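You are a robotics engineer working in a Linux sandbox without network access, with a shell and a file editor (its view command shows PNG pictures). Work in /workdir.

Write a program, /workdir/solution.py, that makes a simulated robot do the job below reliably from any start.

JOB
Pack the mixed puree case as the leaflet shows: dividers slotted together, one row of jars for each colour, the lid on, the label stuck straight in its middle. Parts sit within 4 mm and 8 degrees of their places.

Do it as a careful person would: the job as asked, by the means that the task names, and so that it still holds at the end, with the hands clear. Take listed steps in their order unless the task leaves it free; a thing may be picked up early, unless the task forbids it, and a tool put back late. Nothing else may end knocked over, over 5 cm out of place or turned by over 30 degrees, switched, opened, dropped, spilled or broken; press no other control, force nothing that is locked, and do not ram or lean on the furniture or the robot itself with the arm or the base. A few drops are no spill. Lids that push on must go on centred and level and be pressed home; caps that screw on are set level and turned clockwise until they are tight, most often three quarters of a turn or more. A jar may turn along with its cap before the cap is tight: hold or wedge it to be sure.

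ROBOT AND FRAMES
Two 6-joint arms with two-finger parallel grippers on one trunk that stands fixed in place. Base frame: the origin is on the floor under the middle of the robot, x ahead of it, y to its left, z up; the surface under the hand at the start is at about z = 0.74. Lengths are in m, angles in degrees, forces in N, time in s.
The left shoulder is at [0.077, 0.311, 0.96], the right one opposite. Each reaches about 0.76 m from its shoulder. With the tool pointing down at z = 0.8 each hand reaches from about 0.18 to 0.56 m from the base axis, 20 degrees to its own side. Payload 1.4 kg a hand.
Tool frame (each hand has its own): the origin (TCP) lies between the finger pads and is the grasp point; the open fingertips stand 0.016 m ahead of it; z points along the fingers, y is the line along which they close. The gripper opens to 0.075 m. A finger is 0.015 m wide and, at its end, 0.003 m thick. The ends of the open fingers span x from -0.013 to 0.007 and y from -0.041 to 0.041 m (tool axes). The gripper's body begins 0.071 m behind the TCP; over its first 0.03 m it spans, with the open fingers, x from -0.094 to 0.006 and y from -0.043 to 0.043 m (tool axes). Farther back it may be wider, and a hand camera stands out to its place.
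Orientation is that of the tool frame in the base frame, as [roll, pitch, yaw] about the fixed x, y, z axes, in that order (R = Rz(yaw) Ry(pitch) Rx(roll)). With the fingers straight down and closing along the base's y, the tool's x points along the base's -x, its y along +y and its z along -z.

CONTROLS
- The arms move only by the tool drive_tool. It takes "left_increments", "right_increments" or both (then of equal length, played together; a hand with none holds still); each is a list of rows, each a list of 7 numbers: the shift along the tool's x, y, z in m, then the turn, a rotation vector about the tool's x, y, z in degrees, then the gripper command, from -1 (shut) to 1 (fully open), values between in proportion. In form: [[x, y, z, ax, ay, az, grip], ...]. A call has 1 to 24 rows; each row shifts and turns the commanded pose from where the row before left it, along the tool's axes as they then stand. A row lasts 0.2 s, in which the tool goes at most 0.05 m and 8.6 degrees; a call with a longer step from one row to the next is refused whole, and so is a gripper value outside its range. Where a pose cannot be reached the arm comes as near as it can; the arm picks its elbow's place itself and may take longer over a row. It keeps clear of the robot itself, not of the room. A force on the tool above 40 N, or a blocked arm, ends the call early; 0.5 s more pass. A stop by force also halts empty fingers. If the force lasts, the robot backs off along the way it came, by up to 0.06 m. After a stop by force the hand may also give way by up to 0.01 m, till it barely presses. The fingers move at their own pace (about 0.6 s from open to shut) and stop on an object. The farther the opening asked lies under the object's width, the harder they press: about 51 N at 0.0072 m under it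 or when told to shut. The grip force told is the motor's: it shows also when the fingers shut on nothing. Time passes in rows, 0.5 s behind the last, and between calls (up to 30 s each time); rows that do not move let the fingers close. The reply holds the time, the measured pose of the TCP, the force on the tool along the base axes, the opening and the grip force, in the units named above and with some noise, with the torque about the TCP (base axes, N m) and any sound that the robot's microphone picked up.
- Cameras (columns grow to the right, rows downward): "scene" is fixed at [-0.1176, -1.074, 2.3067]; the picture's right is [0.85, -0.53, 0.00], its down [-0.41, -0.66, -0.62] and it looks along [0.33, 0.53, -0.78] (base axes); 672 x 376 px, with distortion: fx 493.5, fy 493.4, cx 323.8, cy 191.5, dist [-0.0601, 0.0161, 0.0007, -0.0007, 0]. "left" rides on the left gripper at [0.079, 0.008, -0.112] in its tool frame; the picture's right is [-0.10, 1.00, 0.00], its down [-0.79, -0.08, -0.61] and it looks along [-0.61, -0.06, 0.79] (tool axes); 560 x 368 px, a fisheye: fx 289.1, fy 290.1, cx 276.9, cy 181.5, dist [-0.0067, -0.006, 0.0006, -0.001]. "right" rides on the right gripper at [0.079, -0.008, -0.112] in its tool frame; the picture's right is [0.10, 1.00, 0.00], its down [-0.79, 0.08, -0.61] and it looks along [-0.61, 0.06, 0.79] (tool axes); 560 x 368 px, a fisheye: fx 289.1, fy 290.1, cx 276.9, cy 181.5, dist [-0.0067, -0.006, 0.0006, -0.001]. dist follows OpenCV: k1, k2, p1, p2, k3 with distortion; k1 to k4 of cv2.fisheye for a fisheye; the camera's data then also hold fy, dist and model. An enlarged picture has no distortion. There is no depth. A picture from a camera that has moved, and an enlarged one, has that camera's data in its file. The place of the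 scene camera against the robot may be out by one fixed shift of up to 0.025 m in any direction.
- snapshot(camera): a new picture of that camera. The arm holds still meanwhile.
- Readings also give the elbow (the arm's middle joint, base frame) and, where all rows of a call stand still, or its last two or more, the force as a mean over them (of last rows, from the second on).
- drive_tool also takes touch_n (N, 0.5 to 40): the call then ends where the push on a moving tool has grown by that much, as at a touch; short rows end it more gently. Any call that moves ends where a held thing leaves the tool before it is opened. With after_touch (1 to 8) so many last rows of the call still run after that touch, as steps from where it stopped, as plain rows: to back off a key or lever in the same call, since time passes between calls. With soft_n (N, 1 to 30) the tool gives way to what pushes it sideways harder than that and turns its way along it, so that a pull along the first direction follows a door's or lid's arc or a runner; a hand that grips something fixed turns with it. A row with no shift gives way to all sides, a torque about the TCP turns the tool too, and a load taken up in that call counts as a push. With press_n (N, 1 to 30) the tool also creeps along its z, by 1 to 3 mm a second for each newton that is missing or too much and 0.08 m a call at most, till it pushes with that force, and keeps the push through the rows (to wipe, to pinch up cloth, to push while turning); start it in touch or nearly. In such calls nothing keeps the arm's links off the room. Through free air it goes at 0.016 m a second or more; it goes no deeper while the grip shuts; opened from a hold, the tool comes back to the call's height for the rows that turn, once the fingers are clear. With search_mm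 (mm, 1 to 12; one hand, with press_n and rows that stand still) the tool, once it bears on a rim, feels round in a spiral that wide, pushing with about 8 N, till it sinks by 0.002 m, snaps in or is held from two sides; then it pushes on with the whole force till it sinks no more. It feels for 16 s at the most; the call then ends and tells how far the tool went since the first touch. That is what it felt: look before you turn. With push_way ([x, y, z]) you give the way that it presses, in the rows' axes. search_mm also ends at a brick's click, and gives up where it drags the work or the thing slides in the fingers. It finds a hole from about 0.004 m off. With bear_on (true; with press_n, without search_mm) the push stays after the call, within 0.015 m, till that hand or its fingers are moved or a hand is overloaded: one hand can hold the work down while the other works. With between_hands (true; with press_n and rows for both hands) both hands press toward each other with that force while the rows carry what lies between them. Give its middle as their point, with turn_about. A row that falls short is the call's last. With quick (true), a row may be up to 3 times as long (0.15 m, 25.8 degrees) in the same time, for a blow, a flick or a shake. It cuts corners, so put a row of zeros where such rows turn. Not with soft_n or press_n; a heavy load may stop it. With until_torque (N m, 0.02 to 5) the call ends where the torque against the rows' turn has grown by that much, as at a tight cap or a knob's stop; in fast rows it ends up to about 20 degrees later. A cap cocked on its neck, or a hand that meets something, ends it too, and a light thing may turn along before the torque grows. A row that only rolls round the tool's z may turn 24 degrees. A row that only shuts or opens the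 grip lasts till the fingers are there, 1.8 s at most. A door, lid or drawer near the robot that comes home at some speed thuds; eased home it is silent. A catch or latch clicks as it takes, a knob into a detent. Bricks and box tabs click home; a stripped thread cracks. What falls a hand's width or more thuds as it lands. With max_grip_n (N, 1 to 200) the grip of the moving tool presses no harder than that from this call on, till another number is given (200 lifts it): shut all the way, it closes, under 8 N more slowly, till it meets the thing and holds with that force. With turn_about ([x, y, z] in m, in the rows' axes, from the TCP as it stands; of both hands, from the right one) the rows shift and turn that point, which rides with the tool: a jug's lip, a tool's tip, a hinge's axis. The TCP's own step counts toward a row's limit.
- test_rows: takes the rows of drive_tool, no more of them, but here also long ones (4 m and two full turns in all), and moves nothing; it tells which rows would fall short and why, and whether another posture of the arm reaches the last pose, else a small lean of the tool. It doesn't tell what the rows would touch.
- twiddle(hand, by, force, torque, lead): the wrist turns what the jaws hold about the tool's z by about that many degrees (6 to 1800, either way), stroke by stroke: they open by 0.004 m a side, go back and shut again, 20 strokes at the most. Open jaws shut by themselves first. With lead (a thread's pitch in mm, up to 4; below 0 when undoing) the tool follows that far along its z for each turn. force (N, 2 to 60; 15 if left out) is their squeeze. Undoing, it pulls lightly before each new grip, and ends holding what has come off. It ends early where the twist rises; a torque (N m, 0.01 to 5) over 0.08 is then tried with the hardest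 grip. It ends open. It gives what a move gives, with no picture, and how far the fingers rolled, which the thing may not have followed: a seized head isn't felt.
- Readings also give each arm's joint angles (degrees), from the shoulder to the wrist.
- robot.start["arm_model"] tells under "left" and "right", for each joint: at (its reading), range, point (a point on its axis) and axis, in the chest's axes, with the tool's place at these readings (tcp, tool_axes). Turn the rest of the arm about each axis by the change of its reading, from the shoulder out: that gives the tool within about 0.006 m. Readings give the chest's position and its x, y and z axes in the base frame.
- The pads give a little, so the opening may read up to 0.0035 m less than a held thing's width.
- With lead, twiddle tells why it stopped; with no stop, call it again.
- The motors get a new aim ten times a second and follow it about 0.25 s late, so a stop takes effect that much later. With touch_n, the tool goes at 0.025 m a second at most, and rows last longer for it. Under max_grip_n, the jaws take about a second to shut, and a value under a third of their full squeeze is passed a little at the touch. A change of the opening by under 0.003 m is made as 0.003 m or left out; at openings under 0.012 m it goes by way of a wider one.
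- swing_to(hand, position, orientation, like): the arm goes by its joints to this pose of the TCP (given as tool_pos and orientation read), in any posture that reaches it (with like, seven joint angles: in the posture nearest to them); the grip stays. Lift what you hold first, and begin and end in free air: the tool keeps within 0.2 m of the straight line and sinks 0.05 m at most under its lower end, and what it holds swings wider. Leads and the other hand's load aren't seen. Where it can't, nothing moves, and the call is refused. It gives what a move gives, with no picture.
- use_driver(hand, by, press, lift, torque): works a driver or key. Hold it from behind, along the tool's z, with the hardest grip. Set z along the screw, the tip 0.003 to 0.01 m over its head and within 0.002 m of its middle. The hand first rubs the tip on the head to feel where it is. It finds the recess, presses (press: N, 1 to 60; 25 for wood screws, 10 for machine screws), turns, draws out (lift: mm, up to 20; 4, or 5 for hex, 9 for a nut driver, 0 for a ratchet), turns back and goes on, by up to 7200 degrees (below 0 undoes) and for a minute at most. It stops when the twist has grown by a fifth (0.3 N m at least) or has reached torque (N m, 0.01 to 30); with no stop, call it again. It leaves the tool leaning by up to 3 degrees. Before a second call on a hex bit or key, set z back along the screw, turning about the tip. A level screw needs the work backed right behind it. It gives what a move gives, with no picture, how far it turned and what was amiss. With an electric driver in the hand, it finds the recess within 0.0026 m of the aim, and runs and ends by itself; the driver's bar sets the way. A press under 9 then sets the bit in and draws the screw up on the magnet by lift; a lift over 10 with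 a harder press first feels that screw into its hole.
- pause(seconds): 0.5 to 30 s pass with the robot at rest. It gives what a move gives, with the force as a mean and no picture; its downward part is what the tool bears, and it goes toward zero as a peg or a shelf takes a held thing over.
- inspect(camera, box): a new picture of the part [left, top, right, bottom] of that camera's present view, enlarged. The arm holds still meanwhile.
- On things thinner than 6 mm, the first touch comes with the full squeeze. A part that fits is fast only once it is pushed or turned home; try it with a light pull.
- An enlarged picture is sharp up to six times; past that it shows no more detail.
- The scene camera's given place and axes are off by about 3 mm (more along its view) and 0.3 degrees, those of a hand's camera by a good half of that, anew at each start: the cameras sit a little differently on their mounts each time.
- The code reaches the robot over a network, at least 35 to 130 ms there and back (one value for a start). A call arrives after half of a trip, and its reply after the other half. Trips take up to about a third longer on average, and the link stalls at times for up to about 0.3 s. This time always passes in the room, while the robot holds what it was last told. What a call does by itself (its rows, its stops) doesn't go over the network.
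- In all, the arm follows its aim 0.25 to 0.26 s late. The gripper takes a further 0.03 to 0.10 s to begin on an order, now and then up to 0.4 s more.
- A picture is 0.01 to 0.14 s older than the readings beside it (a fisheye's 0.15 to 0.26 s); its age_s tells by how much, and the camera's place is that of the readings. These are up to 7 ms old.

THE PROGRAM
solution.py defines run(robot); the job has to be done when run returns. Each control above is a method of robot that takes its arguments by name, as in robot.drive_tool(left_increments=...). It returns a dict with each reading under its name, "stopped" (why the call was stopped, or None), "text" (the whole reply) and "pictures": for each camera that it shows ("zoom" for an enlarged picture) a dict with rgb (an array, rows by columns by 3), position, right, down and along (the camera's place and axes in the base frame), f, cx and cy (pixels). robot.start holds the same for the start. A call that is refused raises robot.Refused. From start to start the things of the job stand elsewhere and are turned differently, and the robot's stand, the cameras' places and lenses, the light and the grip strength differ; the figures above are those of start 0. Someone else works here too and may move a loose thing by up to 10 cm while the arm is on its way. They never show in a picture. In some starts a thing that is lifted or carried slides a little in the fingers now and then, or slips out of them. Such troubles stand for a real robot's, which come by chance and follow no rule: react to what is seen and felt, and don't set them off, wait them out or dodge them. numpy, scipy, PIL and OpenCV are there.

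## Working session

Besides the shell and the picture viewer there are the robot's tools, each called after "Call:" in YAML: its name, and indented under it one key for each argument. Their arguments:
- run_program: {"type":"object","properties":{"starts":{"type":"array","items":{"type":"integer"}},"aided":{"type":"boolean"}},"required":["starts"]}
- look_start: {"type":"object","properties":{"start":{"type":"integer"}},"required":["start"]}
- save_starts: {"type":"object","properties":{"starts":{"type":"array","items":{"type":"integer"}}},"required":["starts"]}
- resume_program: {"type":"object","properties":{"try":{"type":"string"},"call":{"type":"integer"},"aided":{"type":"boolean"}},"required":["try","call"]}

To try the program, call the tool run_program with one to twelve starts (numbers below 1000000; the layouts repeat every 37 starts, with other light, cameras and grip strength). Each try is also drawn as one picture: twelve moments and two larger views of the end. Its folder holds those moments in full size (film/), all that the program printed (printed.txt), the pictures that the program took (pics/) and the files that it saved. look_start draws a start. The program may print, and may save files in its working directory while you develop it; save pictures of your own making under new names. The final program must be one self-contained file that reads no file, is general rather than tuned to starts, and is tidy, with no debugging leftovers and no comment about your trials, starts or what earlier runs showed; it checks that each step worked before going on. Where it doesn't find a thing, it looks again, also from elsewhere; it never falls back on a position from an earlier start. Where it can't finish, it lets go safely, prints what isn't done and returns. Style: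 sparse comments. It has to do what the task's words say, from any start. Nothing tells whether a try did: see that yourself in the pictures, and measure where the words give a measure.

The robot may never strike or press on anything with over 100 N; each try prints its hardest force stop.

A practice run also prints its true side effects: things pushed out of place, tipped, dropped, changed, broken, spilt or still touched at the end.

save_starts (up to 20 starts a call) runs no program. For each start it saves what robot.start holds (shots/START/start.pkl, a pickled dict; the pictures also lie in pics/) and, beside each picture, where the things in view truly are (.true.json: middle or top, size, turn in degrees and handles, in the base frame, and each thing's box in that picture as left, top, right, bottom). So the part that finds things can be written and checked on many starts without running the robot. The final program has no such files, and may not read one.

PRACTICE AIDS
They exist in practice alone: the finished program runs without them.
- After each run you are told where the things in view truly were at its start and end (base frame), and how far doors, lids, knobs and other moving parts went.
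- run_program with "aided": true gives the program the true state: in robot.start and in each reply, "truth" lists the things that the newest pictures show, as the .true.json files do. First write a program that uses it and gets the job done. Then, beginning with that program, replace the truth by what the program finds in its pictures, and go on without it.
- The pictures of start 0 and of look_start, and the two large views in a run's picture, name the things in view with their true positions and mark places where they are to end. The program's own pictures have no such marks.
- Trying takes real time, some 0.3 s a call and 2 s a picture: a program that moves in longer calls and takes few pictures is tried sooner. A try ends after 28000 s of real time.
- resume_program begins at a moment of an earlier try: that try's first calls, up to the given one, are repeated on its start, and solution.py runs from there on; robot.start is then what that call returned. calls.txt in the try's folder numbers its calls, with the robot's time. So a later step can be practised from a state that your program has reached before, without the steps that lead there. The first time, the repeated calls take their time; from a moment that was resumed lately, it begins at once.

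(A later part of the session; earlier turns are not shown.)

```bash
cd /workdir; cat src/job.py src/jars.py
```

```text
class Job(Shifting):
    def get_clear(self):
        for arm in sorted(self.arms.values(), key=lambda arm: arm.tool()[2, 3], reverse=self.troubles % 3 < 2):
            self.withdraw(arm)
            self.park(arm)

    def look_again(self):
        free = [arm for arm in (self.right, self.left) if not arm.held]
        close, wide = [], []
        for arm in free:
            arm.fingers(.075)
            self.cal.loosen('case', .004, .03)
            close += self.circle(arm, self.case, [(0, 33, .26), (20, 25, .24)])
            if len(free) == 2:
                wide += self.tour(arm, WIDE + MORE[:2] if self.troubles < 3 else WIDE + MORE)
            self.park(arm)
        if wide:
            self.count_cells(close)
            self.count_jars(close + wide)

    def take_stock(self):
        """Look at whatever is unknown or may have changed, and make room for the work."""
        if self.troubles:
            self.get_clear()
        if self.lid_on:
            return
        if self.surveyed:
            self.look_again()
        else:
            self.survey()
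        self.arrange()
        if not (self.left.held or self.right.held):
            self.unblock()

    def undone(self):
        parts = [thing.name for thing in self.strips + self.jars if thing not in self.packed]
        return parts + ['lid'] * (not self.closed) + ['label'] * (not self.stuck)

    def next_step(self):
        if any(strip not in self.packed for strip in self.strips):
            return self.pack_strip
        if any(jar not in self.packed for jar in self.jars):
            return self.pack_jar
        return self.stick_label if self.closed else self.close_case

    def attempt(self, step):
        """Run a step; gives what went wrong, if anything."""
        try:
            step()
        except (RuntimeError, ValueError, LookupError, TypeError, cv2.error, self.robot.Refused) as why:
            LOG('note', 'trouble', str(why) if isinstance(why, Trouble) else traceback.format_exc())
            return str(why) or 'an unforeseen fault'
        return None

    def work(self):
        """Take the steps in their order; after trouble, take stock and go on. Gives the reason for giving up."""
        why, fewest = not self.surveyed, 99
        for _ in range(90):
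            LOG('state', self)
            why = why and self.attempt(self.take_stock) or self.attempt(self.next_step())
            if self.stuck:
                return None
            if why:
                self.troubles += 1
            elif len(self.undone()) < fewest:
                self.troubles, fewest = 0, len(self.undone())
            if self.troubles > 6:
                return why
        return 'the work does not get on'

    def finish(self):
        """Set down what is held, and take both hands away."""
        for self.troubles in range(3):
            self.attempt(self.get_clear)
            for arm in self.arms.values():
                if arm.held:
                    self.attempt(lambda: self.put_back(arm))
            if not (self.attempt(self.get_clear) or self.left.held or self.right.held):
                return


def run(robot):
    job = Job(robot)
    LOG('job', job)
    why = job.work()
    job.finish()
    if why:
        print(f'Not done: {", ".join(job.undone())}. Gave up because {why}.')


PAD = pose([-.004, 0, .008])
TILTS = (8, 16, 24, 32, 40, 48, 56, 64)
WIDE_JAWS, EASED_JAWS = .064, .048
AROUND = np.array([(0, 0), (3.5, 0), (-3.5, 0), (0, 3), (0, -3), (6.5, 0), (-6.5, 0)]) / 1000


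def on_cap(P, heading, tilt):
    """The hand's pose on the cap of a jar that stands at P."""
    lowest = min(.008 / np.cos(D(tilt)), .01 / np.sin(D(tilt)))
    return pose(np.add(P, [0, 0, .0562 + lowest]), aim(heading, D(tilt))) @ inv(PAD)


class Jars(Dividers):
    """Carries the jars into their cells, by way of the table where no one arm can."""

    def cells(self, colour):
        c = self.case
        row = self.far_side * (1 - list(Jar.HUES).index(colour))
        return [pose([(i - 1.5) * c.PITCH, row * c.PITCH, c.FLOOR]) for i in range(4)]

    def holds(self, arm, room, P, opening, drops=(0,), rise=.095):
        """For each tilt, the best way to hold a jar at P: its cost, heading and height."""
        for tilt in TILTS if np.hypot(P[0] - .06, P[1] - .3 * SIDE[arm.hand]) < .73 else ():
            best = 9,
            for turn in sorted(range(-90, 91, 10), key=abs):
                heading = radial(arm.hand, P) + D(turn)
                T = on_cap(P, heading, tilt)
                cost = abs(turn) / 90 + abs(tilt - 16) / 30
                if cost > best[0] or not self.reaches(arm, T, rise):
                    continue
                for drop in drops:
                    gap = self.leeway(arm, room, raised(T, drop), opening)
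                    if gap > .0008:
                        best = min(best, (cost + drop / .006 + .003 / gap, heading, drop))
            if len(best) == 3:
                yield (arm, tilt), best

    def picks(self, jar, P=None):
        P = self.where(jar)[:3, 3] if P is None else P
        return dict(way for arm in self.arms.values() for way in self.holds(arm, self.room(arm, [jar], True), P, WIDE_JAWS + .004))

    def puts(self, cell):
        P = (self.where(self.case) @ cell)[:3, 3]
        for arm in (self.right, self.left):
            yield from self.holds(arm, self.room(arm, alone=True), P, EASED_JAWS - .002, np.arange(0, .019, .003), .09)

    def free_spots(self, jar):
        """Clear places on the table, well inside the ground that the job's things stood on."""
        room = self.room(self.left, [jar], True)
        hull = ConvexHull(self.ground).equations
        spots = [np.array([x, y, TABLE]) for x in np.arange(.25, .63, .025) for y in np.arange(-.45, .5, .025)]
        return [P for P in spots if (hull[:, :2] @ P[:2] + hull[:, 2]).max() < 0
                and room.gap(np.array([[*P[:2], z, .0255] for z in (.75, .79)]), 0) > .035]

    def plan_detour(self, jar, picks, puts):
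        """A spot where one hold can set the jar down and another can take it on."""
        def rough(P):
            return min(max(np.hypot(P[0] - .06, P[1] - .3 * SIDE[arm.hand]), .38) for arm, _ in picks) ** 2 + \
                min(max(np.hypot(P[0] - .06, P[1] - .3 * SIDE[arm.hand]), .38) for arm, _ in puts) ** 2
        plans = []
        for P in sorted(self.free_spots(jar), key=rough)[:40:2]:
            there = self.picks(jar, P)
            first, second = [[(ways[k][0] + there[k][0], k) for k in ways if k in there] for ways in (picks, puts)]
            if first and second:
                cost, key = min(first, key=lambda way: way[0])
                plans.append((cost + min(way[0] for way in second), key, P, there[key][1]))
            if len(plans) == 4:
                break
        return min(plans, key=lambda plan: plan[0])[1:] if plans else None

    def lift_jar(self, arm, jar, heading, tilt):
        def grip(shot, share):
            self.cal.loosen(jar.name)
            if not self.check(shot, jar, share):
                raise Trouble(f'the {jar.name} is not where it was')
            return on_cap(self.where(jar)[:3, 3], heading, tilt)
        self.park(arm.partner)
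        arm.fingers(WIDE_JAWS)
        P = self.where(jar)[:3, 3]
        shot = self.look(arm, P + [0, 0, .05], .19, np.degrees(heading - radial(arm.hand, P)), min(tilt + 25, 60))
        self.travel(arm, raised(grip(shot, .55), .035))
        arm.line(raised(grip(self.picture(arm), .4), .002), .008)
        T = grip(self.picture(arm), .4)
        arm.settle(T, .0015)
        LOG('on cap', arm.miss(T)[0] * 1e3)
        width = arm.fingers(0, 50, 4)
        LOG('width', width)
        if not .04 < width < .047:
            arm.fingers(WIDE_JAWS, rows=3)
            raise Trouble(f'the fingers missed the cap of the {jar.name}')
        self.take(arm, jar)
        self.standing.remove(jar)
        arm.came = [raised(T, .04), T, raised(T, .09)]
        arm.line(raised(arm.tool(), .09), .012)

    def upright(self, arm, P, heading):
        """The hand's pose that has the held jar standing at P."""
        axis = arm.in_hand[:3, 2]
        tilt = np.arctan2(-axis[0], -axis[2])
        R = aim(heading, tilt)
        return pose(P - R @ arm.in_hand[:3, 3], R)

    def cell_jar(self, arm, jar, cell, heading, drop):
        def goal(height, offset=(0, 0)):
            return self.upright(arm, apply(self.where(self.case) @ cell, [*offset, height]), heading)
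        self.travel(arm, goal(.088))
        inward = -np.sign(cell[:2, 3]) * (abs(cell[:2, 3]) > .05)
        around = AROUND @ rz(yaw_of(self.where(self.case)) - heading)[:2, :2]
        for offsets in (around[:3], around):
            self.line_up(arm)
            try:
                self.feel_down(arm, goal, (.08, .066, .063), arm.in_hand[:3, 3], offsets + .002 * inward)
                self.feel_down(arm, goal, (.06, max(drop + .003, .018), drop), arm.in_hand[:3, 3], offsets - .001 * inward)
                break
            except Caught:
                arm.line(goal(.088), .006)
        else:
            raise Trouble(f'the {jar.name} does not go into its cell')
        self.packed[jar] = cell
        self.let_go(arm, EASED_JAWS)
        self.cal.loosen('case')
        arm.line(raised(arm.tool(), .06), .01)
        shot = self.look(arm, self.where(jar)[:3, 3] + [0, 0, .068], .24, 0, 30)
        self.confirm(arm, self.case, shot)
        if not jar.shows_cap(shot, self.where(jar)):
            raise Trouble(f'the {jar.name} is not seen in its cell')

    def stand_jar(self, arm, jar, P, heading):
        self.travel(arm, self.upright(arm, P + [0, 0, .088], heading))
        self.measure_held(self.picture(arm))
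        arm.through([self.upright(arm, P + [0, 0, z], heading) for z in (.012, -.001)], .007)
        self.let_go(arm, WIDE_JAWS)
        self.stand(jar, pose(P))
        arm.line(raised(arm.tool(), .06), .01)
        if not self.check(self.picture(arm), jar, .55):
            raise Trouble(f'the {jar.name} does not stand where it was put')

    def open_cells(self, colour):
        return [c for c in self.cells(colour) if not any(np.allclose(c, T) for T in self.packed.values())]

    def count_cells(self, shots):
        """Bring the list of packed jars in line with the caps that are seen in the cells."""
        for colour in Jar.HUES:
            jars = [jar for jar in self.jars if jar.colour == colour and jar not in (self.left.held, self.right.held)]
            known = [self.packed.pop(jar) for jar in jars if jar in self.packed]
            jars.sort(key=lambda jar: jar in self.standing)
            for cell in self.cells(colour):
                seen = {jars[0].shows_cap(shot, self.where(self.case) @ cell) for shot in shots} if jars else {False}
                if True in seen or (False not in seen and any(np.allclose(cell, T) for T in known)):
                    self.packed[jars.pop(0)] = cell
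        self.standing = [thing for thing in self.standing if thing not in self.packed]

    def unload_jar(self, arm):
        """Find a cell, else a free spot, for the jar that a hand still holds."""
        jar, axis = arm.held, arm.in_hand[:3, 2]
        key = arm, min(TILTS, key=lambda tilt: abs(D(tilt) - np.arctan2(-axis[0], -axis[2])))
        ways = [(puts[key], cell) for cell in self.open_cells(jar.colour) for puts in [dict(self.puts(cell))] if key in puts]
        if ways and self.troubles < 2:
            way, cell = min(ways, key=lambda w: w[0])
            return self.cell_jar(arm, jar, cell, *way[1:])
        for P in sorted(self.free_spots(jar), key=lambda P: np.linalg.norm(P - arm.tool()[:3, 3])):
            there = self.picks(jar, P)
            if key in there:
                return self.stand_jar(arm, jar, P, there[key][1])
        raise Trouble(f'there is nowhere to put the {jar.name}')

    def pack_jar(self):
        """Bring the next jar into its row, or a step nearer to it."""
        for arm in self.arms.values():
            if arm.held:
                return self.unload_jar(arm)
        colour = next(jar.colour for jar in self.jars if jar not in self.packed)
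        jars = [jar for jar in self.standing if isinstance(jar, Jar) and jar.colour == colour]
        if not jars:
            raise Trouble(f'a {colour} jar is not to be seen')
        cells = self.open_cells(colour)
        picks, puts = [self.picks(jar) for jar in jars], [dict(self.puts(cell)) for cell in cells]
        best = [[min(((a[k][0] + b[k][0], k) for k in a if k in b), key=lambda way: way[0], default=(15, None))
                 for b in puts] for a in picks]
        costs = np.array([[way[0] for way in row] for row in best])
        i, j = min(zip(*linear_sum_assignment(costs)), key=lambda pair: costs[pair] + 50 * (not picks[pair[0]]))
        key = best[i][j][1]
        if key:
            LOG('direct', jars[i].name, key[0].hand, key[1], picks[i][key], puts[j][key], cells[j][:2, 3] * 1e3)
            self.lift_jar(key[0], jars[i], picks[i][key][1], key[1])
            self.cell_jar(key[0], jars[i], cells[j], *puts[j][key][1:])
            return
        plan = picks[i] and puts[j] and self.plan_detour(jars[i], picks[i], puts[j])
        if not plan:
            raise Trouble(f'there is no way to bring the {jars[i].name} to its cell')
        key, P, heading = plan
        LOG('detour', jars[i].name, key[0].hand, key[1], P * 1e3)
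        self.lift_jar(key[0], jars[i], picks[i][key][1], key[1])
        self.stand_jar(key[0], jars[i], P, heading)
```

```bash
cd /workdir; cat src/bench.py src/arm.py
```

```text
D = np.radians
TIP, TOE = pose([-.001, 0, .016]), pose([.006, 0, .016])
HALF_TURN = pose(R=rz(np.pi))
ROUGH = np.diag([.007, .007, .01, .04, .04, .05]) ** 2
TRUNK = block(-.3, .08, -.1, .1, 0, 1.6), block(-.3, .164, -.36, .36, 0, .86)
VIEWS = sorted((abs(dl) / 20 + abs(dt) / 40 + abs(dd) / .06 + (22 - off) / 12, dl, dt, dd, off) for dl in range(-25, 50, 5)
               for dt in range(-120, 121, 15) for dd in (0, -.04, .04, .08, .14, .2) for off in (22, 12))
WIDE = [(.28, .45, 1., 8, 8), (.44, .32, .99, 5, 10), (.28, .14, 1., -12, 8)]
MORE = [(.42, .46, .98, -45, 15), (.42, .12, .98, 35, 15), (.54, .3, .98, -15, 22), (.36, .3, 1., 50, 12), (.36, .3, 1., -50, 12)]


def yaw_of(T):
    return np.arctan2(T[1, 0], T[0, 0])


def radial(hand, P):
    return np.arctan2(P[1] - .3 * SIDE[hand], P[0] - .06)


def raised(T, by):
    return shifted(T, [0, 0, by])


def joint_path(hand, stops):
    path = []
    for p, q in zip(stops, stops[1:]):
        far = np.linalg.norm(fk(hand, q)[:3, 3] - fk(hand, p)[:3, 3])
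        n = int(max(abs(q - p).max() / .09, far / .03)) + 2
        s = np.arange(1, n + 1) / n
        path += [p + (q - p) * k for k in .5 * s + .5 * s * s * (3 - 2 * s)]


class Bench:
    """Knows where things are, and moves the arms among them."""

    def __init__(self, robot):
        self.robot = robot
        self.arms = {hand: Arm(robot, hand) for hand in SIDE}
        self.left, self.right = self.arms['left'], self.arms['right']
        self.left.partner, self.right.partner = self.right, self.left
        self.cal = Calibration(self.arms)
        self.strips = [Strip(i) for i in range(5)]
        self.case, self.rack, self.lid, self.label = Case(), Rack(self.strips), Lid(), Label()
        self.jars, self.standing, self.packed, self.margin = [], [], {}, .06
        self.surveyed = self.arranged = self.lid_on = self.closed = self.stuck = False
        self.troubles = 0

    def where(self, thing):
        if thing in self.packed:
            return self.where(self.case) @ self.packed[thing]
        if thing is self.case and self.closed:
            return raised(self.where(self.lid), TABLE - self.lid.z)
        if thing in self.rack.strips:
            return self.where(self.rack) @ thing.in_rack
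        return self.cal.place(thing.name)

    def stand(self, thing, T, spread=.008):
        self.cal.put(thing.name, pose([*T[:2, 3], thing.z], T[:3, :3]), spread, height=thing.lift)
        if thing not in self.standing:
            self.standing.append(thing)

    def room(self, arm, skip=(), alone=False, coming=()):
        """What is in a hand's way; with the other arm, also at its coming poses, unless alone."""
        things = self.standing + list(self.packed) + (self.rack.strips if self.rack in self.standing else [])
        things = [(t, self.where(t)) for t in things if t not in skip]
        blocks = [(T, s) for t, T in things if not isinstance(t, Jar) for s in t.solids]
        if 'label' in self.cal.slots:
            blocks.append((self.cal.place('label'), DISPENSER))
        blocks += [(pose(), solid) for solid in TRUNK]
        other = arm.partner
        postures = [] if alone else [other.link()] + [other.solve(T)[0] for T in coming]
        balls = [ball for q in postures for ball in (*thinned(self.balls(other, q)), *arm_balls(other.hand, q))]
        return Room(blocks, [T[:3, 3] for t, T in things if isinstance(t, Jar)], balls)

    def balls(self, arm, q):
        own = hand_balls(arm.hand, round(arm.opening * 1000))
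        if arm.held:
            own = np.r_[own, carry(arm.in_hand, outline_balls(arm.held.solids))]
        return carry(true_tool(arm.hand, q, arm.err), own)

    def gap(self, arm, room, q):
        balls = self.balls(arm, q)
        return min(room.gap(np.r_[balls, arm_balls(arm.hand, q)]), shoulder_gap(arm.hand, balls))

    def leeway(self, arm, room, T, opening):
        balls = carry(T, hand_balls(arm.hand, round(opening * 1000)))
        return min(room.gap(balls), shoulder_gap(arm.hand, balls))

    def fits(self, arm, room, T, opening, margin):
        return self.leeway(arm, room, T, opening) > margin

    def allows(self, arm, room, T, opening, margin):
        if not (self.reaches(arm, T) and self.fits(arm, room, T, opening, margin)):
            return False
        return room.gap(arm_balls(arm.hand, arm.solve(T)[0])) > margin

    def reaches(self, arm, T, rise=0., margin=None):
        margin = margin or self.margin
        return arm.solve(T)[1] > margin and (not rise or arm.solve(raised(T, rise))[1] > margin)

    def tight(self):
        """A copy that plans up to the joints' limits."""
        trial = copy(self)
        trial.margin = .005
        return trial

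    def take(self, arm, thing):
        T = inv(arm.tool()) @ self.where(thing)
        if isinstance(thing, Jar):
            T[1, 3] -= apply(T, [0, 0, .062])[1]
        arm.held, arm.in_hand, arm.first = thing, T, (self.picture(arm), T)

    def measure_held(self, shot):
        arm = shot.arm
        T = arm.held.held(arm.first[0], shot, arm.first[1])
        if T is not None:
            arm.in_hand = T
        return T is not None

    def line_up(self, arm):
        """Measure the held thing and the case in one picture; else the other hand looks for the case."""
        shot, other = self.picture(arm), arm.partner
        self.measure_held(shot)
        spread = self.cal.P.copy()
        self.cal.loosen('case')
        if not self.check(shot, self.case, .6):
            self.cal.P = spread
            seen = self.check(self.look(other, self.where(self.case)[:3, 3] + [0, 0, .06], .3, 0, 40), self.case, .45)
            self.park(other)
            if not seen:
                raise Trouble('the case is not where it was')

    def feel_down(self, arm, goal, heights, point, offsets, step=.004):
        """Lower goal(height, offset) from the first height past the second to the third; gives the offset that went in."""
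        start, past, end = heights
        for k, offset in enumerate(offsets):
            arm.line(goal(start, offset), .004)
            arm.settle(goal(start, offset), .001, point, 3 * (k > 0))
            now = arm.sink(lambda height: goal(height, offset), start, end, point, step)
            if now < past:
                return offset
            LOG('note', 'caught', arm.held.name, now, np.multiply(offset, 1e3))
            start = now + .007
            arm.line(goal(start, offset), .003)
        raise Caught(f'the {arm.held.name} is caught on its way')

    def let_go(self, arm, opening):
        arm.held = None
        arm.fingers(opening, rows=3)

    def put_back(self, arm):
        """Set the held thing down by the way it came."""
        free, *way = arm.came
        self.travel(arm, way[-1])
        arm.through(way[::-1], .005)
        self.let_go(arm, arm.opening + .016)
        arm.line(free, .006)

    def touches(self, arms, points, depth):
        """The ways in which a hand reaches some points with its fingertips, the steepest first."""
        for turn, tilt, arm in product((0, 30, -30), (16, 24, 32, 40, 48, 56), arms):
            R = aim(radial(arm.hand, np.mean(points, 0)) + D(turn), D(tilt))
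            poses = [pose(P, R) @ inv(TOE) for P in points]
            if all(self.reaches(arm, raised(T, -depth), depth + .04) for T in poses):
                yield arm, poses

    def press(self, points, depth, drag=(0, 0, 0)):
        """Press on some points with shut fingers."""
        arm, poses = next(self.touches((self.right, self.left), points, depth), (None, None))
        if arm is None:
            raise Trouble('no hand reaches the place to press on')
        self.park(arm.partner)
        arm.fingers(0, 20)
        self.travel(arm, raised(poses[0], .03))
        for T in poses:
            arm.line(raised(T, .008), .008)
            arm.through([raised(T, -depth), shifted(raised(T, -depth), drag)], .003, 3)
            LOG('press', arm.miss(T, TOE[:3, 3])[0] * 1e3)
            arm.line(raised(arm.tool(), .01), .004)
        arm.line(raised(arm.tool(), .03), .008)
        arm.fingers(.075)

    def travel(self, arm, T):
        """Go to a pose by the joints, round whatever is in the way."""
        if not arm.synced:
            arm.sync()
        (b, space), a, A = arm.solve(T), arm.link(), arm.tool()
        if space < -.05:
            raise Trouble('a pose is out of reach')
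        room = self.room(arm)
        need = min(.02, self.gap(arm, room, a) - .002, self.gap(arm, room, b) - .002)
        yaw = (a[0] + b[0]) / 2
        hub = pose([.06 + .34 * np.cos(yaw), .3 * SIDE[arm.hand] + .34 * np.sin(yaw), .98], aim(yaw, .4))
        straight = [pose(A[:3, 3] + s * (T - A)[:3, 3], between(A, T, s)[:3, :3]) for s in np.arange(1, 7) / 7]

        def routes():
            for rise, middle in product((0, .04, .08, .12), ([], [hub], straight)):
                vias = [raised(P, rise) for P in [A][:rise > 0] + middle + [T][:rise > 0]]
                yield joint_path(arm.hand, [a] + [q for q, space in map(arm.solve, vias) if space > 0] + [b])
            rng = np.random.default_rng(0)
            for _ in range(150):
                bow = np.sin(np.linspace(0, np.pi, len(best) + 1))[1:, None] ** rng.uniform(.6, 1.5) * rng.normal(0, .12, 6)
                yield np.clip(best + bow, np.minimum(LO + .05, best), np.maximum(np.minimum(HI - .05, FOLDED), best))
        best, widest = None, -1
        for path in routes():
            gap = min(self.gap(arm, room, q) for q in path)
            if gap > widest:
                best, widest = path, gap
            if widest >= need:
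                break
        if widest < min(need, .004) - .002:
            raise Trouble('there is no free way for the arm')
        arm.follow(best, still=2)

    def post(self, arm, x, y, z, heading, tilt):
        side = SIDE[arm.hand]
        return pose([x, y * side, z], aim(D(heading) * side, D(tilt)))

    def park(self, arm):
        T = arm.came[-1] if arm.held in (self.lid, self.label) else self.post(arm, *WIDE[0])
        if np.linalg.norm(arm.tool()[:3, 3] - T[:3, 3]) > .03:
            self.travel(arm, T)

    def withdraw(self, arm):
        """Lift a hand straight up until it is clear of everything."""
        for _ in range(6):
            T = raised(arm.tool(), .025)
            if self.gap(arm, self.room(arm, alone=True), arm.link()) > .02 or not self.reaches(arm, T):
                return
            room = self.room(arm)
            if ball_gap(thinned(self.balls(arm, arm.solve(T)[0])), room.balls) < .02:
                return
            arm.line(T, .008)

    def picture(self, arm):
        return Shot(self.robot.snapshot(camera=arm.hand)['pictures'][arm.hand], arm)

    def viewpoints(self, arm, P, dist, turn, lean, coming=()):
        """Free poses that show a point from about that distance, side and slant, the best first, with their costs."""
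        room = self.room(arm, coming=coming)
        for cost, dl, dt, dd, off in VIEWS:
            h, l = radial(arm.hand, P) + D(turn + dt), D(lean + dl)
            R = aim(h, l - D(off))
            eye = P - (dist + dd) * np.array([np.sin(l) * np.cos(h), np.sin(l) * np.sin(h), -np.cos(l)])
            T = pose(eye - R @ arm.mount[:3, 3], R)
            if l < D(63) and min(T[2, 3], eye[2] - .01) > .855 and self.allows(arm, room, T, .075, .022) and room.shows(eye, P):
                yield cost, T

    def viewpoint(self, *view):
        for _, T in self.viewpoints(*view):
            return T
        raise Trouble('there is nowhere to look from')

    def look(self, arm, P, dist=.24, turn=0, lean=30):
        self.travel(arm, self.viewpoint(arm, np.asarray(P), dist, turn, lean))
        return self.picture(arm)

    def check(self, shot, thing, share=None, cover=None):
        """Whether the picture shows a standing thing where it should be; refines all that is known."""
        T, cov = self.cal.expect(shot, thing.name)
        fit = fit_thing(shot, thing, T, 2 * cov, self.room(shot.arm, [thing], True) if isinstance(thing, Jar) else cover)
        ok = bool(fit) and fit['share'] > (share or thing.least) and fit['odd'] < thing.odd
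        LOG('check', shot.hand, thing.name, fit)
        if ok:
            self.cal.learn(shot, thing.name, fit)
        return ok

    def spot(self, thing, shots):
        """Find a thing anew in some pictures; at first only round where it has stood."""
        known = thing.name in self.cal.slots
        near = self.where(thing)[:2, 3] if known and self.troubles < 2 else None
        found = [(v, T, shot) for shot in shots for v, T in search(shot, thing.level, thing.pattern, D(thing.yaws), near)]
        fits = []
        for value, T, shot in sorted(found, key=lambda f: -f[0])[:7]:
            T = pose([*T[:2, 3], thing.z], T[:3, :3])
            if known and T[:3, 0] @ self.where(thing)[:3, 0] < 0:
                T = T @ HALF_TURN
            fit = fit_thing(shot, thing, inv(shot.camera()) @ T, ROUGH) if value > thing.likely else None
            LOG('spot', shot.hand, thing.name, fit, value, T)
            if fit and fit['share'] > thing.share:
                fits.append((fit['share'] + value / 2, T, shot, fit))
        if fits:
            _, T, shot, fit = max(fits, key=lambda f: f[0])
            self.stand(thing, T, .03)
            if np.linalg.norm(fit['T'][:3, 3]) < thing.near:
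                self.cal.learn(shot, thing.name, fit)
        return bool(fits)

    def seek(self, arm, thing, shots):
        """Find a thing in the given pictures, else from other places."""
        if self.spot(thing, shots):
            return
        for view in WIDE + MORE:
            self.travel(arm, self.post(arm, *view))
            if self.spot(thing, [self.picture(arm)]):
                return
        raise Trouble(f'the {thing.name} is not to be seen')

    def confirm(self, arm, thing, shot):
        if not self.check(shot, thing):
            self.cal.loosen(thing.name, .007, .05)
            if not self.check(shot, thing, thing.share):
                self.seek(arm, thing, [shot])

    def tour(self, arm, views):
        shots = []
        for view in views:
            self.travel(arm, self.post(arm, *view))
            shots.append(self.picture(arm))
        return shots

    def circle(self, arm, thing, views):
        shots = []
        for turn, lean, dist in views:
            shots.append(self.look(arm, [*self.where(thing)[:2, 3], thing.level], dist, turn, lean))
            self.confirm(arm, thing, shots[-1])
        return shots

    def stand_by(self, eye, thing, point, view, coming):
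        """Confirm a thing's place from where the other hand's coming work at a point of it can be watched."""
        eye.fingers(.075)
        self.cal.loosen(thing.name)
        for _ in range(3):
            T = self.viewpoint(eye, apply(self.where(thing), point), *view, coming())
            if np.linalg.norm(difference(eye.tool(), T)[:3]) < .03:
                break
            self.travel(eye, T)
            self.confirm(eye, thing, self.picture(eye))

    def count_jars(self, shots):
        """List the jars that stand on the table."""
        self.standing = [t for t in self.standing if not isinstance(t, Jar)]
        for colour in Jar.HUES:
            free = [jar for jar in self.jars if jar.colour == colour and jar not in self.packed]
            for value, p, _ in find_jars(shots, colour, 10):
                covered = any((abs(apply(inv(self.where(t)), [*p, 0])[:2]) < [.125, .095]).all()
                              for t in (self.lid, self.case) if t in self.standing)
                if free and value > .55 and not covered:
                    self.stand(free[0], pose([*p, TABLE]))
                    near = sorted(shots, key=lambda s: np.linalg.norm(s.camera()[:2, 3] - p))
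                    if sum(self.check(shot, free[0], .62) for shot in near) > (value < .75):
                        free.pop(0)
                    else:
                        self.standing.remove(free[0])
        return all(jar in self.standing or jar in self.packed for jar in self.jars)

    def survey(self):
        left, right = self.left, self.right
        self.jars = [Jar(colour, i) for colour in Jar.HUES for i in range(4)]
        seen_left = self.tour(left, WIDE[::-1])
        wide = self.tour(right, WIDE)
        left.mount, right.mount = true_mount(seen_left), true_mount(wide)
        self.seek(right, self.case, wide)
        close = self.circle(right, self.case, [(0, 28, .26), (55, 28, .24), (-50, 28, .24), (0, 48, .22), (15, 20, .19)])
        for shot in wide:
            self.check(shot, self.case)
        self.seek(right, self.rack, wide)
        close += self.circle(right, self.rack, [(0, 30, .22)])
        self.seek(right, self.lid, wide + close[-1:])
        self.park(right)
        seen_left += self.circle(left, self.case, [(0, 45, .28), (-40, 45, .28), (35, 35, .26)])
        for shot in seen_left[:3]:
            self.check(shot, self.case)
        seen_left += self.tour(left, MORE[:2])
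        self.seek(left, self.label, seen_left)
        seen_left += self.circle(left, self.label, [(0, 35, .18)])
        shots = wide + close + seen_left
        if not self.count_jars(shots):
            shots += self.tour(left, MORE[2:])
            self.count_jars(shots)
        self.park(left)
        C = self.where(self.case)
        self.far_side = np.sign(C[0, 1] + .3 * C[1, 1])
        self.ground = np.array([self.where(t)[:2, 3] for t in self.standing])
        self.surveyed = True


class Trouble(RuntimeError):
    pass


class Caught(Trouble):
    pass


def reading(reply, hand):
    return pose(reply[hand + '_tool_pos'], Rot.from_euler('xyz', reply[hand + '_orientation'], degrees=True).as_matrix())


def shortfall(reply):
    """Why a call did not get to its end; the joints' usual lag doesn't count."""
    lags = re.findall(r'short by ([\d.]+) m and ([\d.]+) degrees', reply['text'])
    if 'would meet' in reply['text'] or any(float(way) > .015 or float(turn) > 8 for way, turn in lags):
        return 'a pose is out of reach'
    return reply['stopped']


def difference(A, B):
    """The nudge that takes pose A to pose B."""
    M = inv(A) @ B
    return np.r_[M[:3, 3], rotvec(M[:3, :3])]


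def between(A, B, s):
    return nudge(A, s * difference(A, B))


def shifted(T, d):
    return pose(T[:3, 3] + d, T[:3, :3])


def mount_errors(hand, err):
    base = pose([.06, .3 * SIDE[hand], .96])
    return nudge(base, err[:6]) @ inv(base), nudge(pose(), err[12:])


def true_tool(hand, q, err):
    """The tool's pose with the errors of stand, joints and hand mount."""
    stand, flange = mount_errors(hand, err)
    return stand @ fk(hand, q + err[6:12]) @ flange


def torques(hand, q, load, own=1):
    """What the weights of a load and of the arm itself ask of each joint."""
    origins, axes, T = chain(hand, q)
    masses = ((origins[2], 1.1 * own, 2), (origins[3], .72 * own, 3), (origins[4], .62 * own, 4),
              (apply(T, [-.03, 0, -.09]), .7 * own, 6), (T[:3, 3], load, 6))
    return sum(9.81 * mass * np.cross(axes, P - origins)[:, 2] * (np.arange(6) < n) for P, mass, n in masses)


class Arm:
    PLAY = np.radians([.15, .08, .02, .03, .11, .09])
    GIVE = np.radians([0, .06, .02, .35, .3, 0])
    DEAD = np.radians([.03, .05, .05, .08, .08, .15])
    STIFF = np.array([80., 80, 80, 35, 35, 35])

    def __init__(self, robot, hand):
        self.robot, self.hand = robot, hand
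        self.friction = np.radians([.35, 1.1, .65, .62, .62, .6])
        self.bias = np.radians([0, 0, -.4, .2, 0, 0])
        self.correct(np.zeros(18))
        self.cmd = reading(robot.start, hand)
        self.mount = inv(self.cmd) @ View(robot.start['pictures'][hand]).told
        self.q = ik(hand, self.cmd)[0]
        self.play = np.zeros(6)
        self.way = np.zeros(6)
        self.opening = robot.start[hand + '_opening']
        self.grip, self.synced = 1., False
        self.held = self.in_hand = self.came = self.first = self.partner = None

    def correct(self, err):
        self.err, self.undo = err, [inv(T) for T in mount_errors(self.hand, err)]

    def load(self):
        return self.held.weight if self.held else 0

    def flex(self, q):
        return -self.GIVE * torques(self.hand, q, self.load())

    def link(self):
        return self.q + self.play + self.flex(self.q)

    def tool(self):
        return true_tool(self.hand, self.link(), self.err)

    def solve(self, T):
        """Link angles that truly put the tool at T, and the room left to the limits."""
        return ik(self.hand, self.undo[0] @ T @ self.undo[1], self.err[6:12])

    def sag(self, q):
        return torques(self.hand, q, self.load(), 0) / self.STIFF

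    def take(self, reply):
        q = ik(self.hand, reading(reply, self.hand))[0]
        self.q, self.play = q, np.clip(self.play - (q - self.q), -self.PLAY, self.PLAY)
        self.opening = reply[self.hand + '_opening']

    def send(self, poses, still=1, **options):
        rows, at = [], self.cmd
        for T in poses:
            d = difference(at, T)
            n = int(max(np.linalg.norm(d[:3]) / .049, np.linalg.norm(d[3:]) / .148)) + 1
            for k in range(n):
                step = difference(between(at, T, k / n), between(at, T, (k + 1) / n))
                rows.append([*map(float, step[:3]), *map(float, np.degrees(step[3:])), self.grip])
            at = T
        rows += [[0.] * 6 + [self.grip]] * still
        for k in range(0, len(rows), 24):
            reply = self.robot.drive_tool(**{self.hand + '_increments': rows[k:k + 24]}, **options)
            why = shortfall(reply)
            self.synced &= 'out of reach' not in reply['text']
            LOG('text', [line for line in reply['text'].splitlines() if re.search('reach|sound|hear|stopped|thud|click', line)])
            if self.held and (reply[self.hand + '_opening'] < .5 * self.held.width or 'left the tool' in str(why)):
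                LOG('note', 'lost', self.held.name, why)
                why, self.held = f'the {self.held.name} slipped out', None
            if why:
                self.take(reply)
                self.cmd, self.synced = reading(reply, self.hand), False
                self.way[:] = 0
                LOG('stopped', self.hand, why)
                raise Trouble(why)
        self.cmd = at
        self.partner.take(reply)
        return reply

    def sync(self):
        """Make the commanded pose known again; needs free air."""
        T = fk(self.hand, self.q)
        angles = Rot.from_matrix(T[:3, :3]).as_euler('xyz', degrees=True)
        try:
            reply = self.robot.swing_to(hand=self.hand, position=T[:3, 3].tolist(), orientation=angles.tolist())
        except self.robot.Refused:
            return
        self.take(reply)
        self.cmd, self.synced = T, True
        self.way[:] = 0

    def relax(self):
        """Stop pushing against whatever holds the hand back."""
        self.take(self.send([fk(self.hand, self.q + self.bias + self.sag(self.q))]))
        self.way[:] = 0

    def follow(self, path, still=1):
        """Run through link angles, leading each joint by its friction and play."""
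        q, play, way = self.q.copy(), self.play.copy(), self.way.copy()
        lead = ik(self.hand, self.cmd)[0] - q - self.sag(q)
        poses, turned = [], np.array([q, play])
        for link in path:
            link = link - self.flex(link)
            e = link - q - play
            go = abs(e) > self.DEAD
            sign = np.sign(e)
            care = np.where((sign != way) & (len(path) == 1), .75, 1)
            lead = np.where(go, self.bias + sign * self.friction * care, lead)
            if not poses and len(path) > 1 and (go & (sign != way)).any():
                poses.append(fk(self.hand, q + lead + self.sag(q)))
            turned = np.where(go & (sign != way), [q, play], turned)
            play = np.where(go, -sign * self.PLAY, play)
            q = np.where(go, link - play, q)
            way = np.where(go, sign, way)
            poses.append(fk(self.hand, np.clip(q + lead + self.sag(q), LO + .005, HI - .005)))
        far = abs(q - self.q).max() > .08
        reply = self.send(poses, still)
        self.q, self.play = turned
        self.take(reply)
        self.way = way
        short = (q - self.q) * go * (care == 1)
        if abs(short).max() > .1:
            self.synced = False
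        short = np.clip(short, -.012, .012) * .6 if far else np.clip(short, -.006, .006) * .3
        self.bias += short
        self.friction = np.clip(self.friction + .2 * short * way, .003, .028)

    def miss(self, T, point=(0, 0, 0)):
        """How far a point of the tool is from where pose T has it, and the turn between them."""
        now = self.tool()
        return apply(T, point) - apply(now, point), np.linalg.norm(difference(now, T)[3:])

    def settle(self, T, tol=.001, point=(0, 0, 0), tries=6):
        for _ in range(tries):
            d, turn = self.miss(T, point)
            if np.linalg.norm(d * [1, 1, .5]) < tol and turn < 10 * tol:
                return True
            self.follow(self.links([T]))
        return False

    def sink(self, goal, start, end, point, step=.003):
        """Go down along goal(height) in small, corrected steps; gives the height where the hand stays."""
        height, idle, waits = start, 0, 0
        d = self.miss(goal(height), point)[0]
        while idle < 3 and height - d[2] > end + .001:
            last = height - d[2]
            waits = waits + 1 if np.hypot(*d[:2]) > .0015 and waits < 2 and d[2] > -.003 else 0
            height = max(min(height - step * (not waits), last), last - .006, end - .002)
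            self.follow(self.links([goal(height)]))
            d = self.miss(goal(height), point)[0]
            idle = idle + 1 if height - d[2] > last - .001 and d[2] < -.002 else 0
            LOG('sink', '%.1f' % ((height - d[2]) * 1e3), d * 1e3)
        return height - d[2]

    def through(self, stops, pace=.02, still=1):
        """Go along straight lines, by about the pace in each row."""
        poses = []
        for A, B in zip([self.tool()] + stops, stops):
            d = difference(A, B)
            n = int(max(np.linalg.norm(d[:3]) / pace, np.linalg.norm(d[3:]) / min(.1, 6 * pace))) + 1
            poses += [between(A, B, (k + 1) / n) for k in range(n)]
        self.follow(self.links(poses), still)

    def line(self, T, pace=.02, still=1):
        self.through([T], pace, still)

    def links(self, poses):
        solved = [self.solve(T) for T in poses]
        if min(room for _, room in solved) < -.1:
            raise Trouble('a pose is out of reach')
        return [q for q, _ in solved]

    def fingers(self, width, force=None, rows=2):
        self.grip = float(np.clip(2 * width / .075 - 1, -1, 1))
        self.take(self.send([], rows, **({'max_grip_n': force} if force else {})))
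        return self.opening
```

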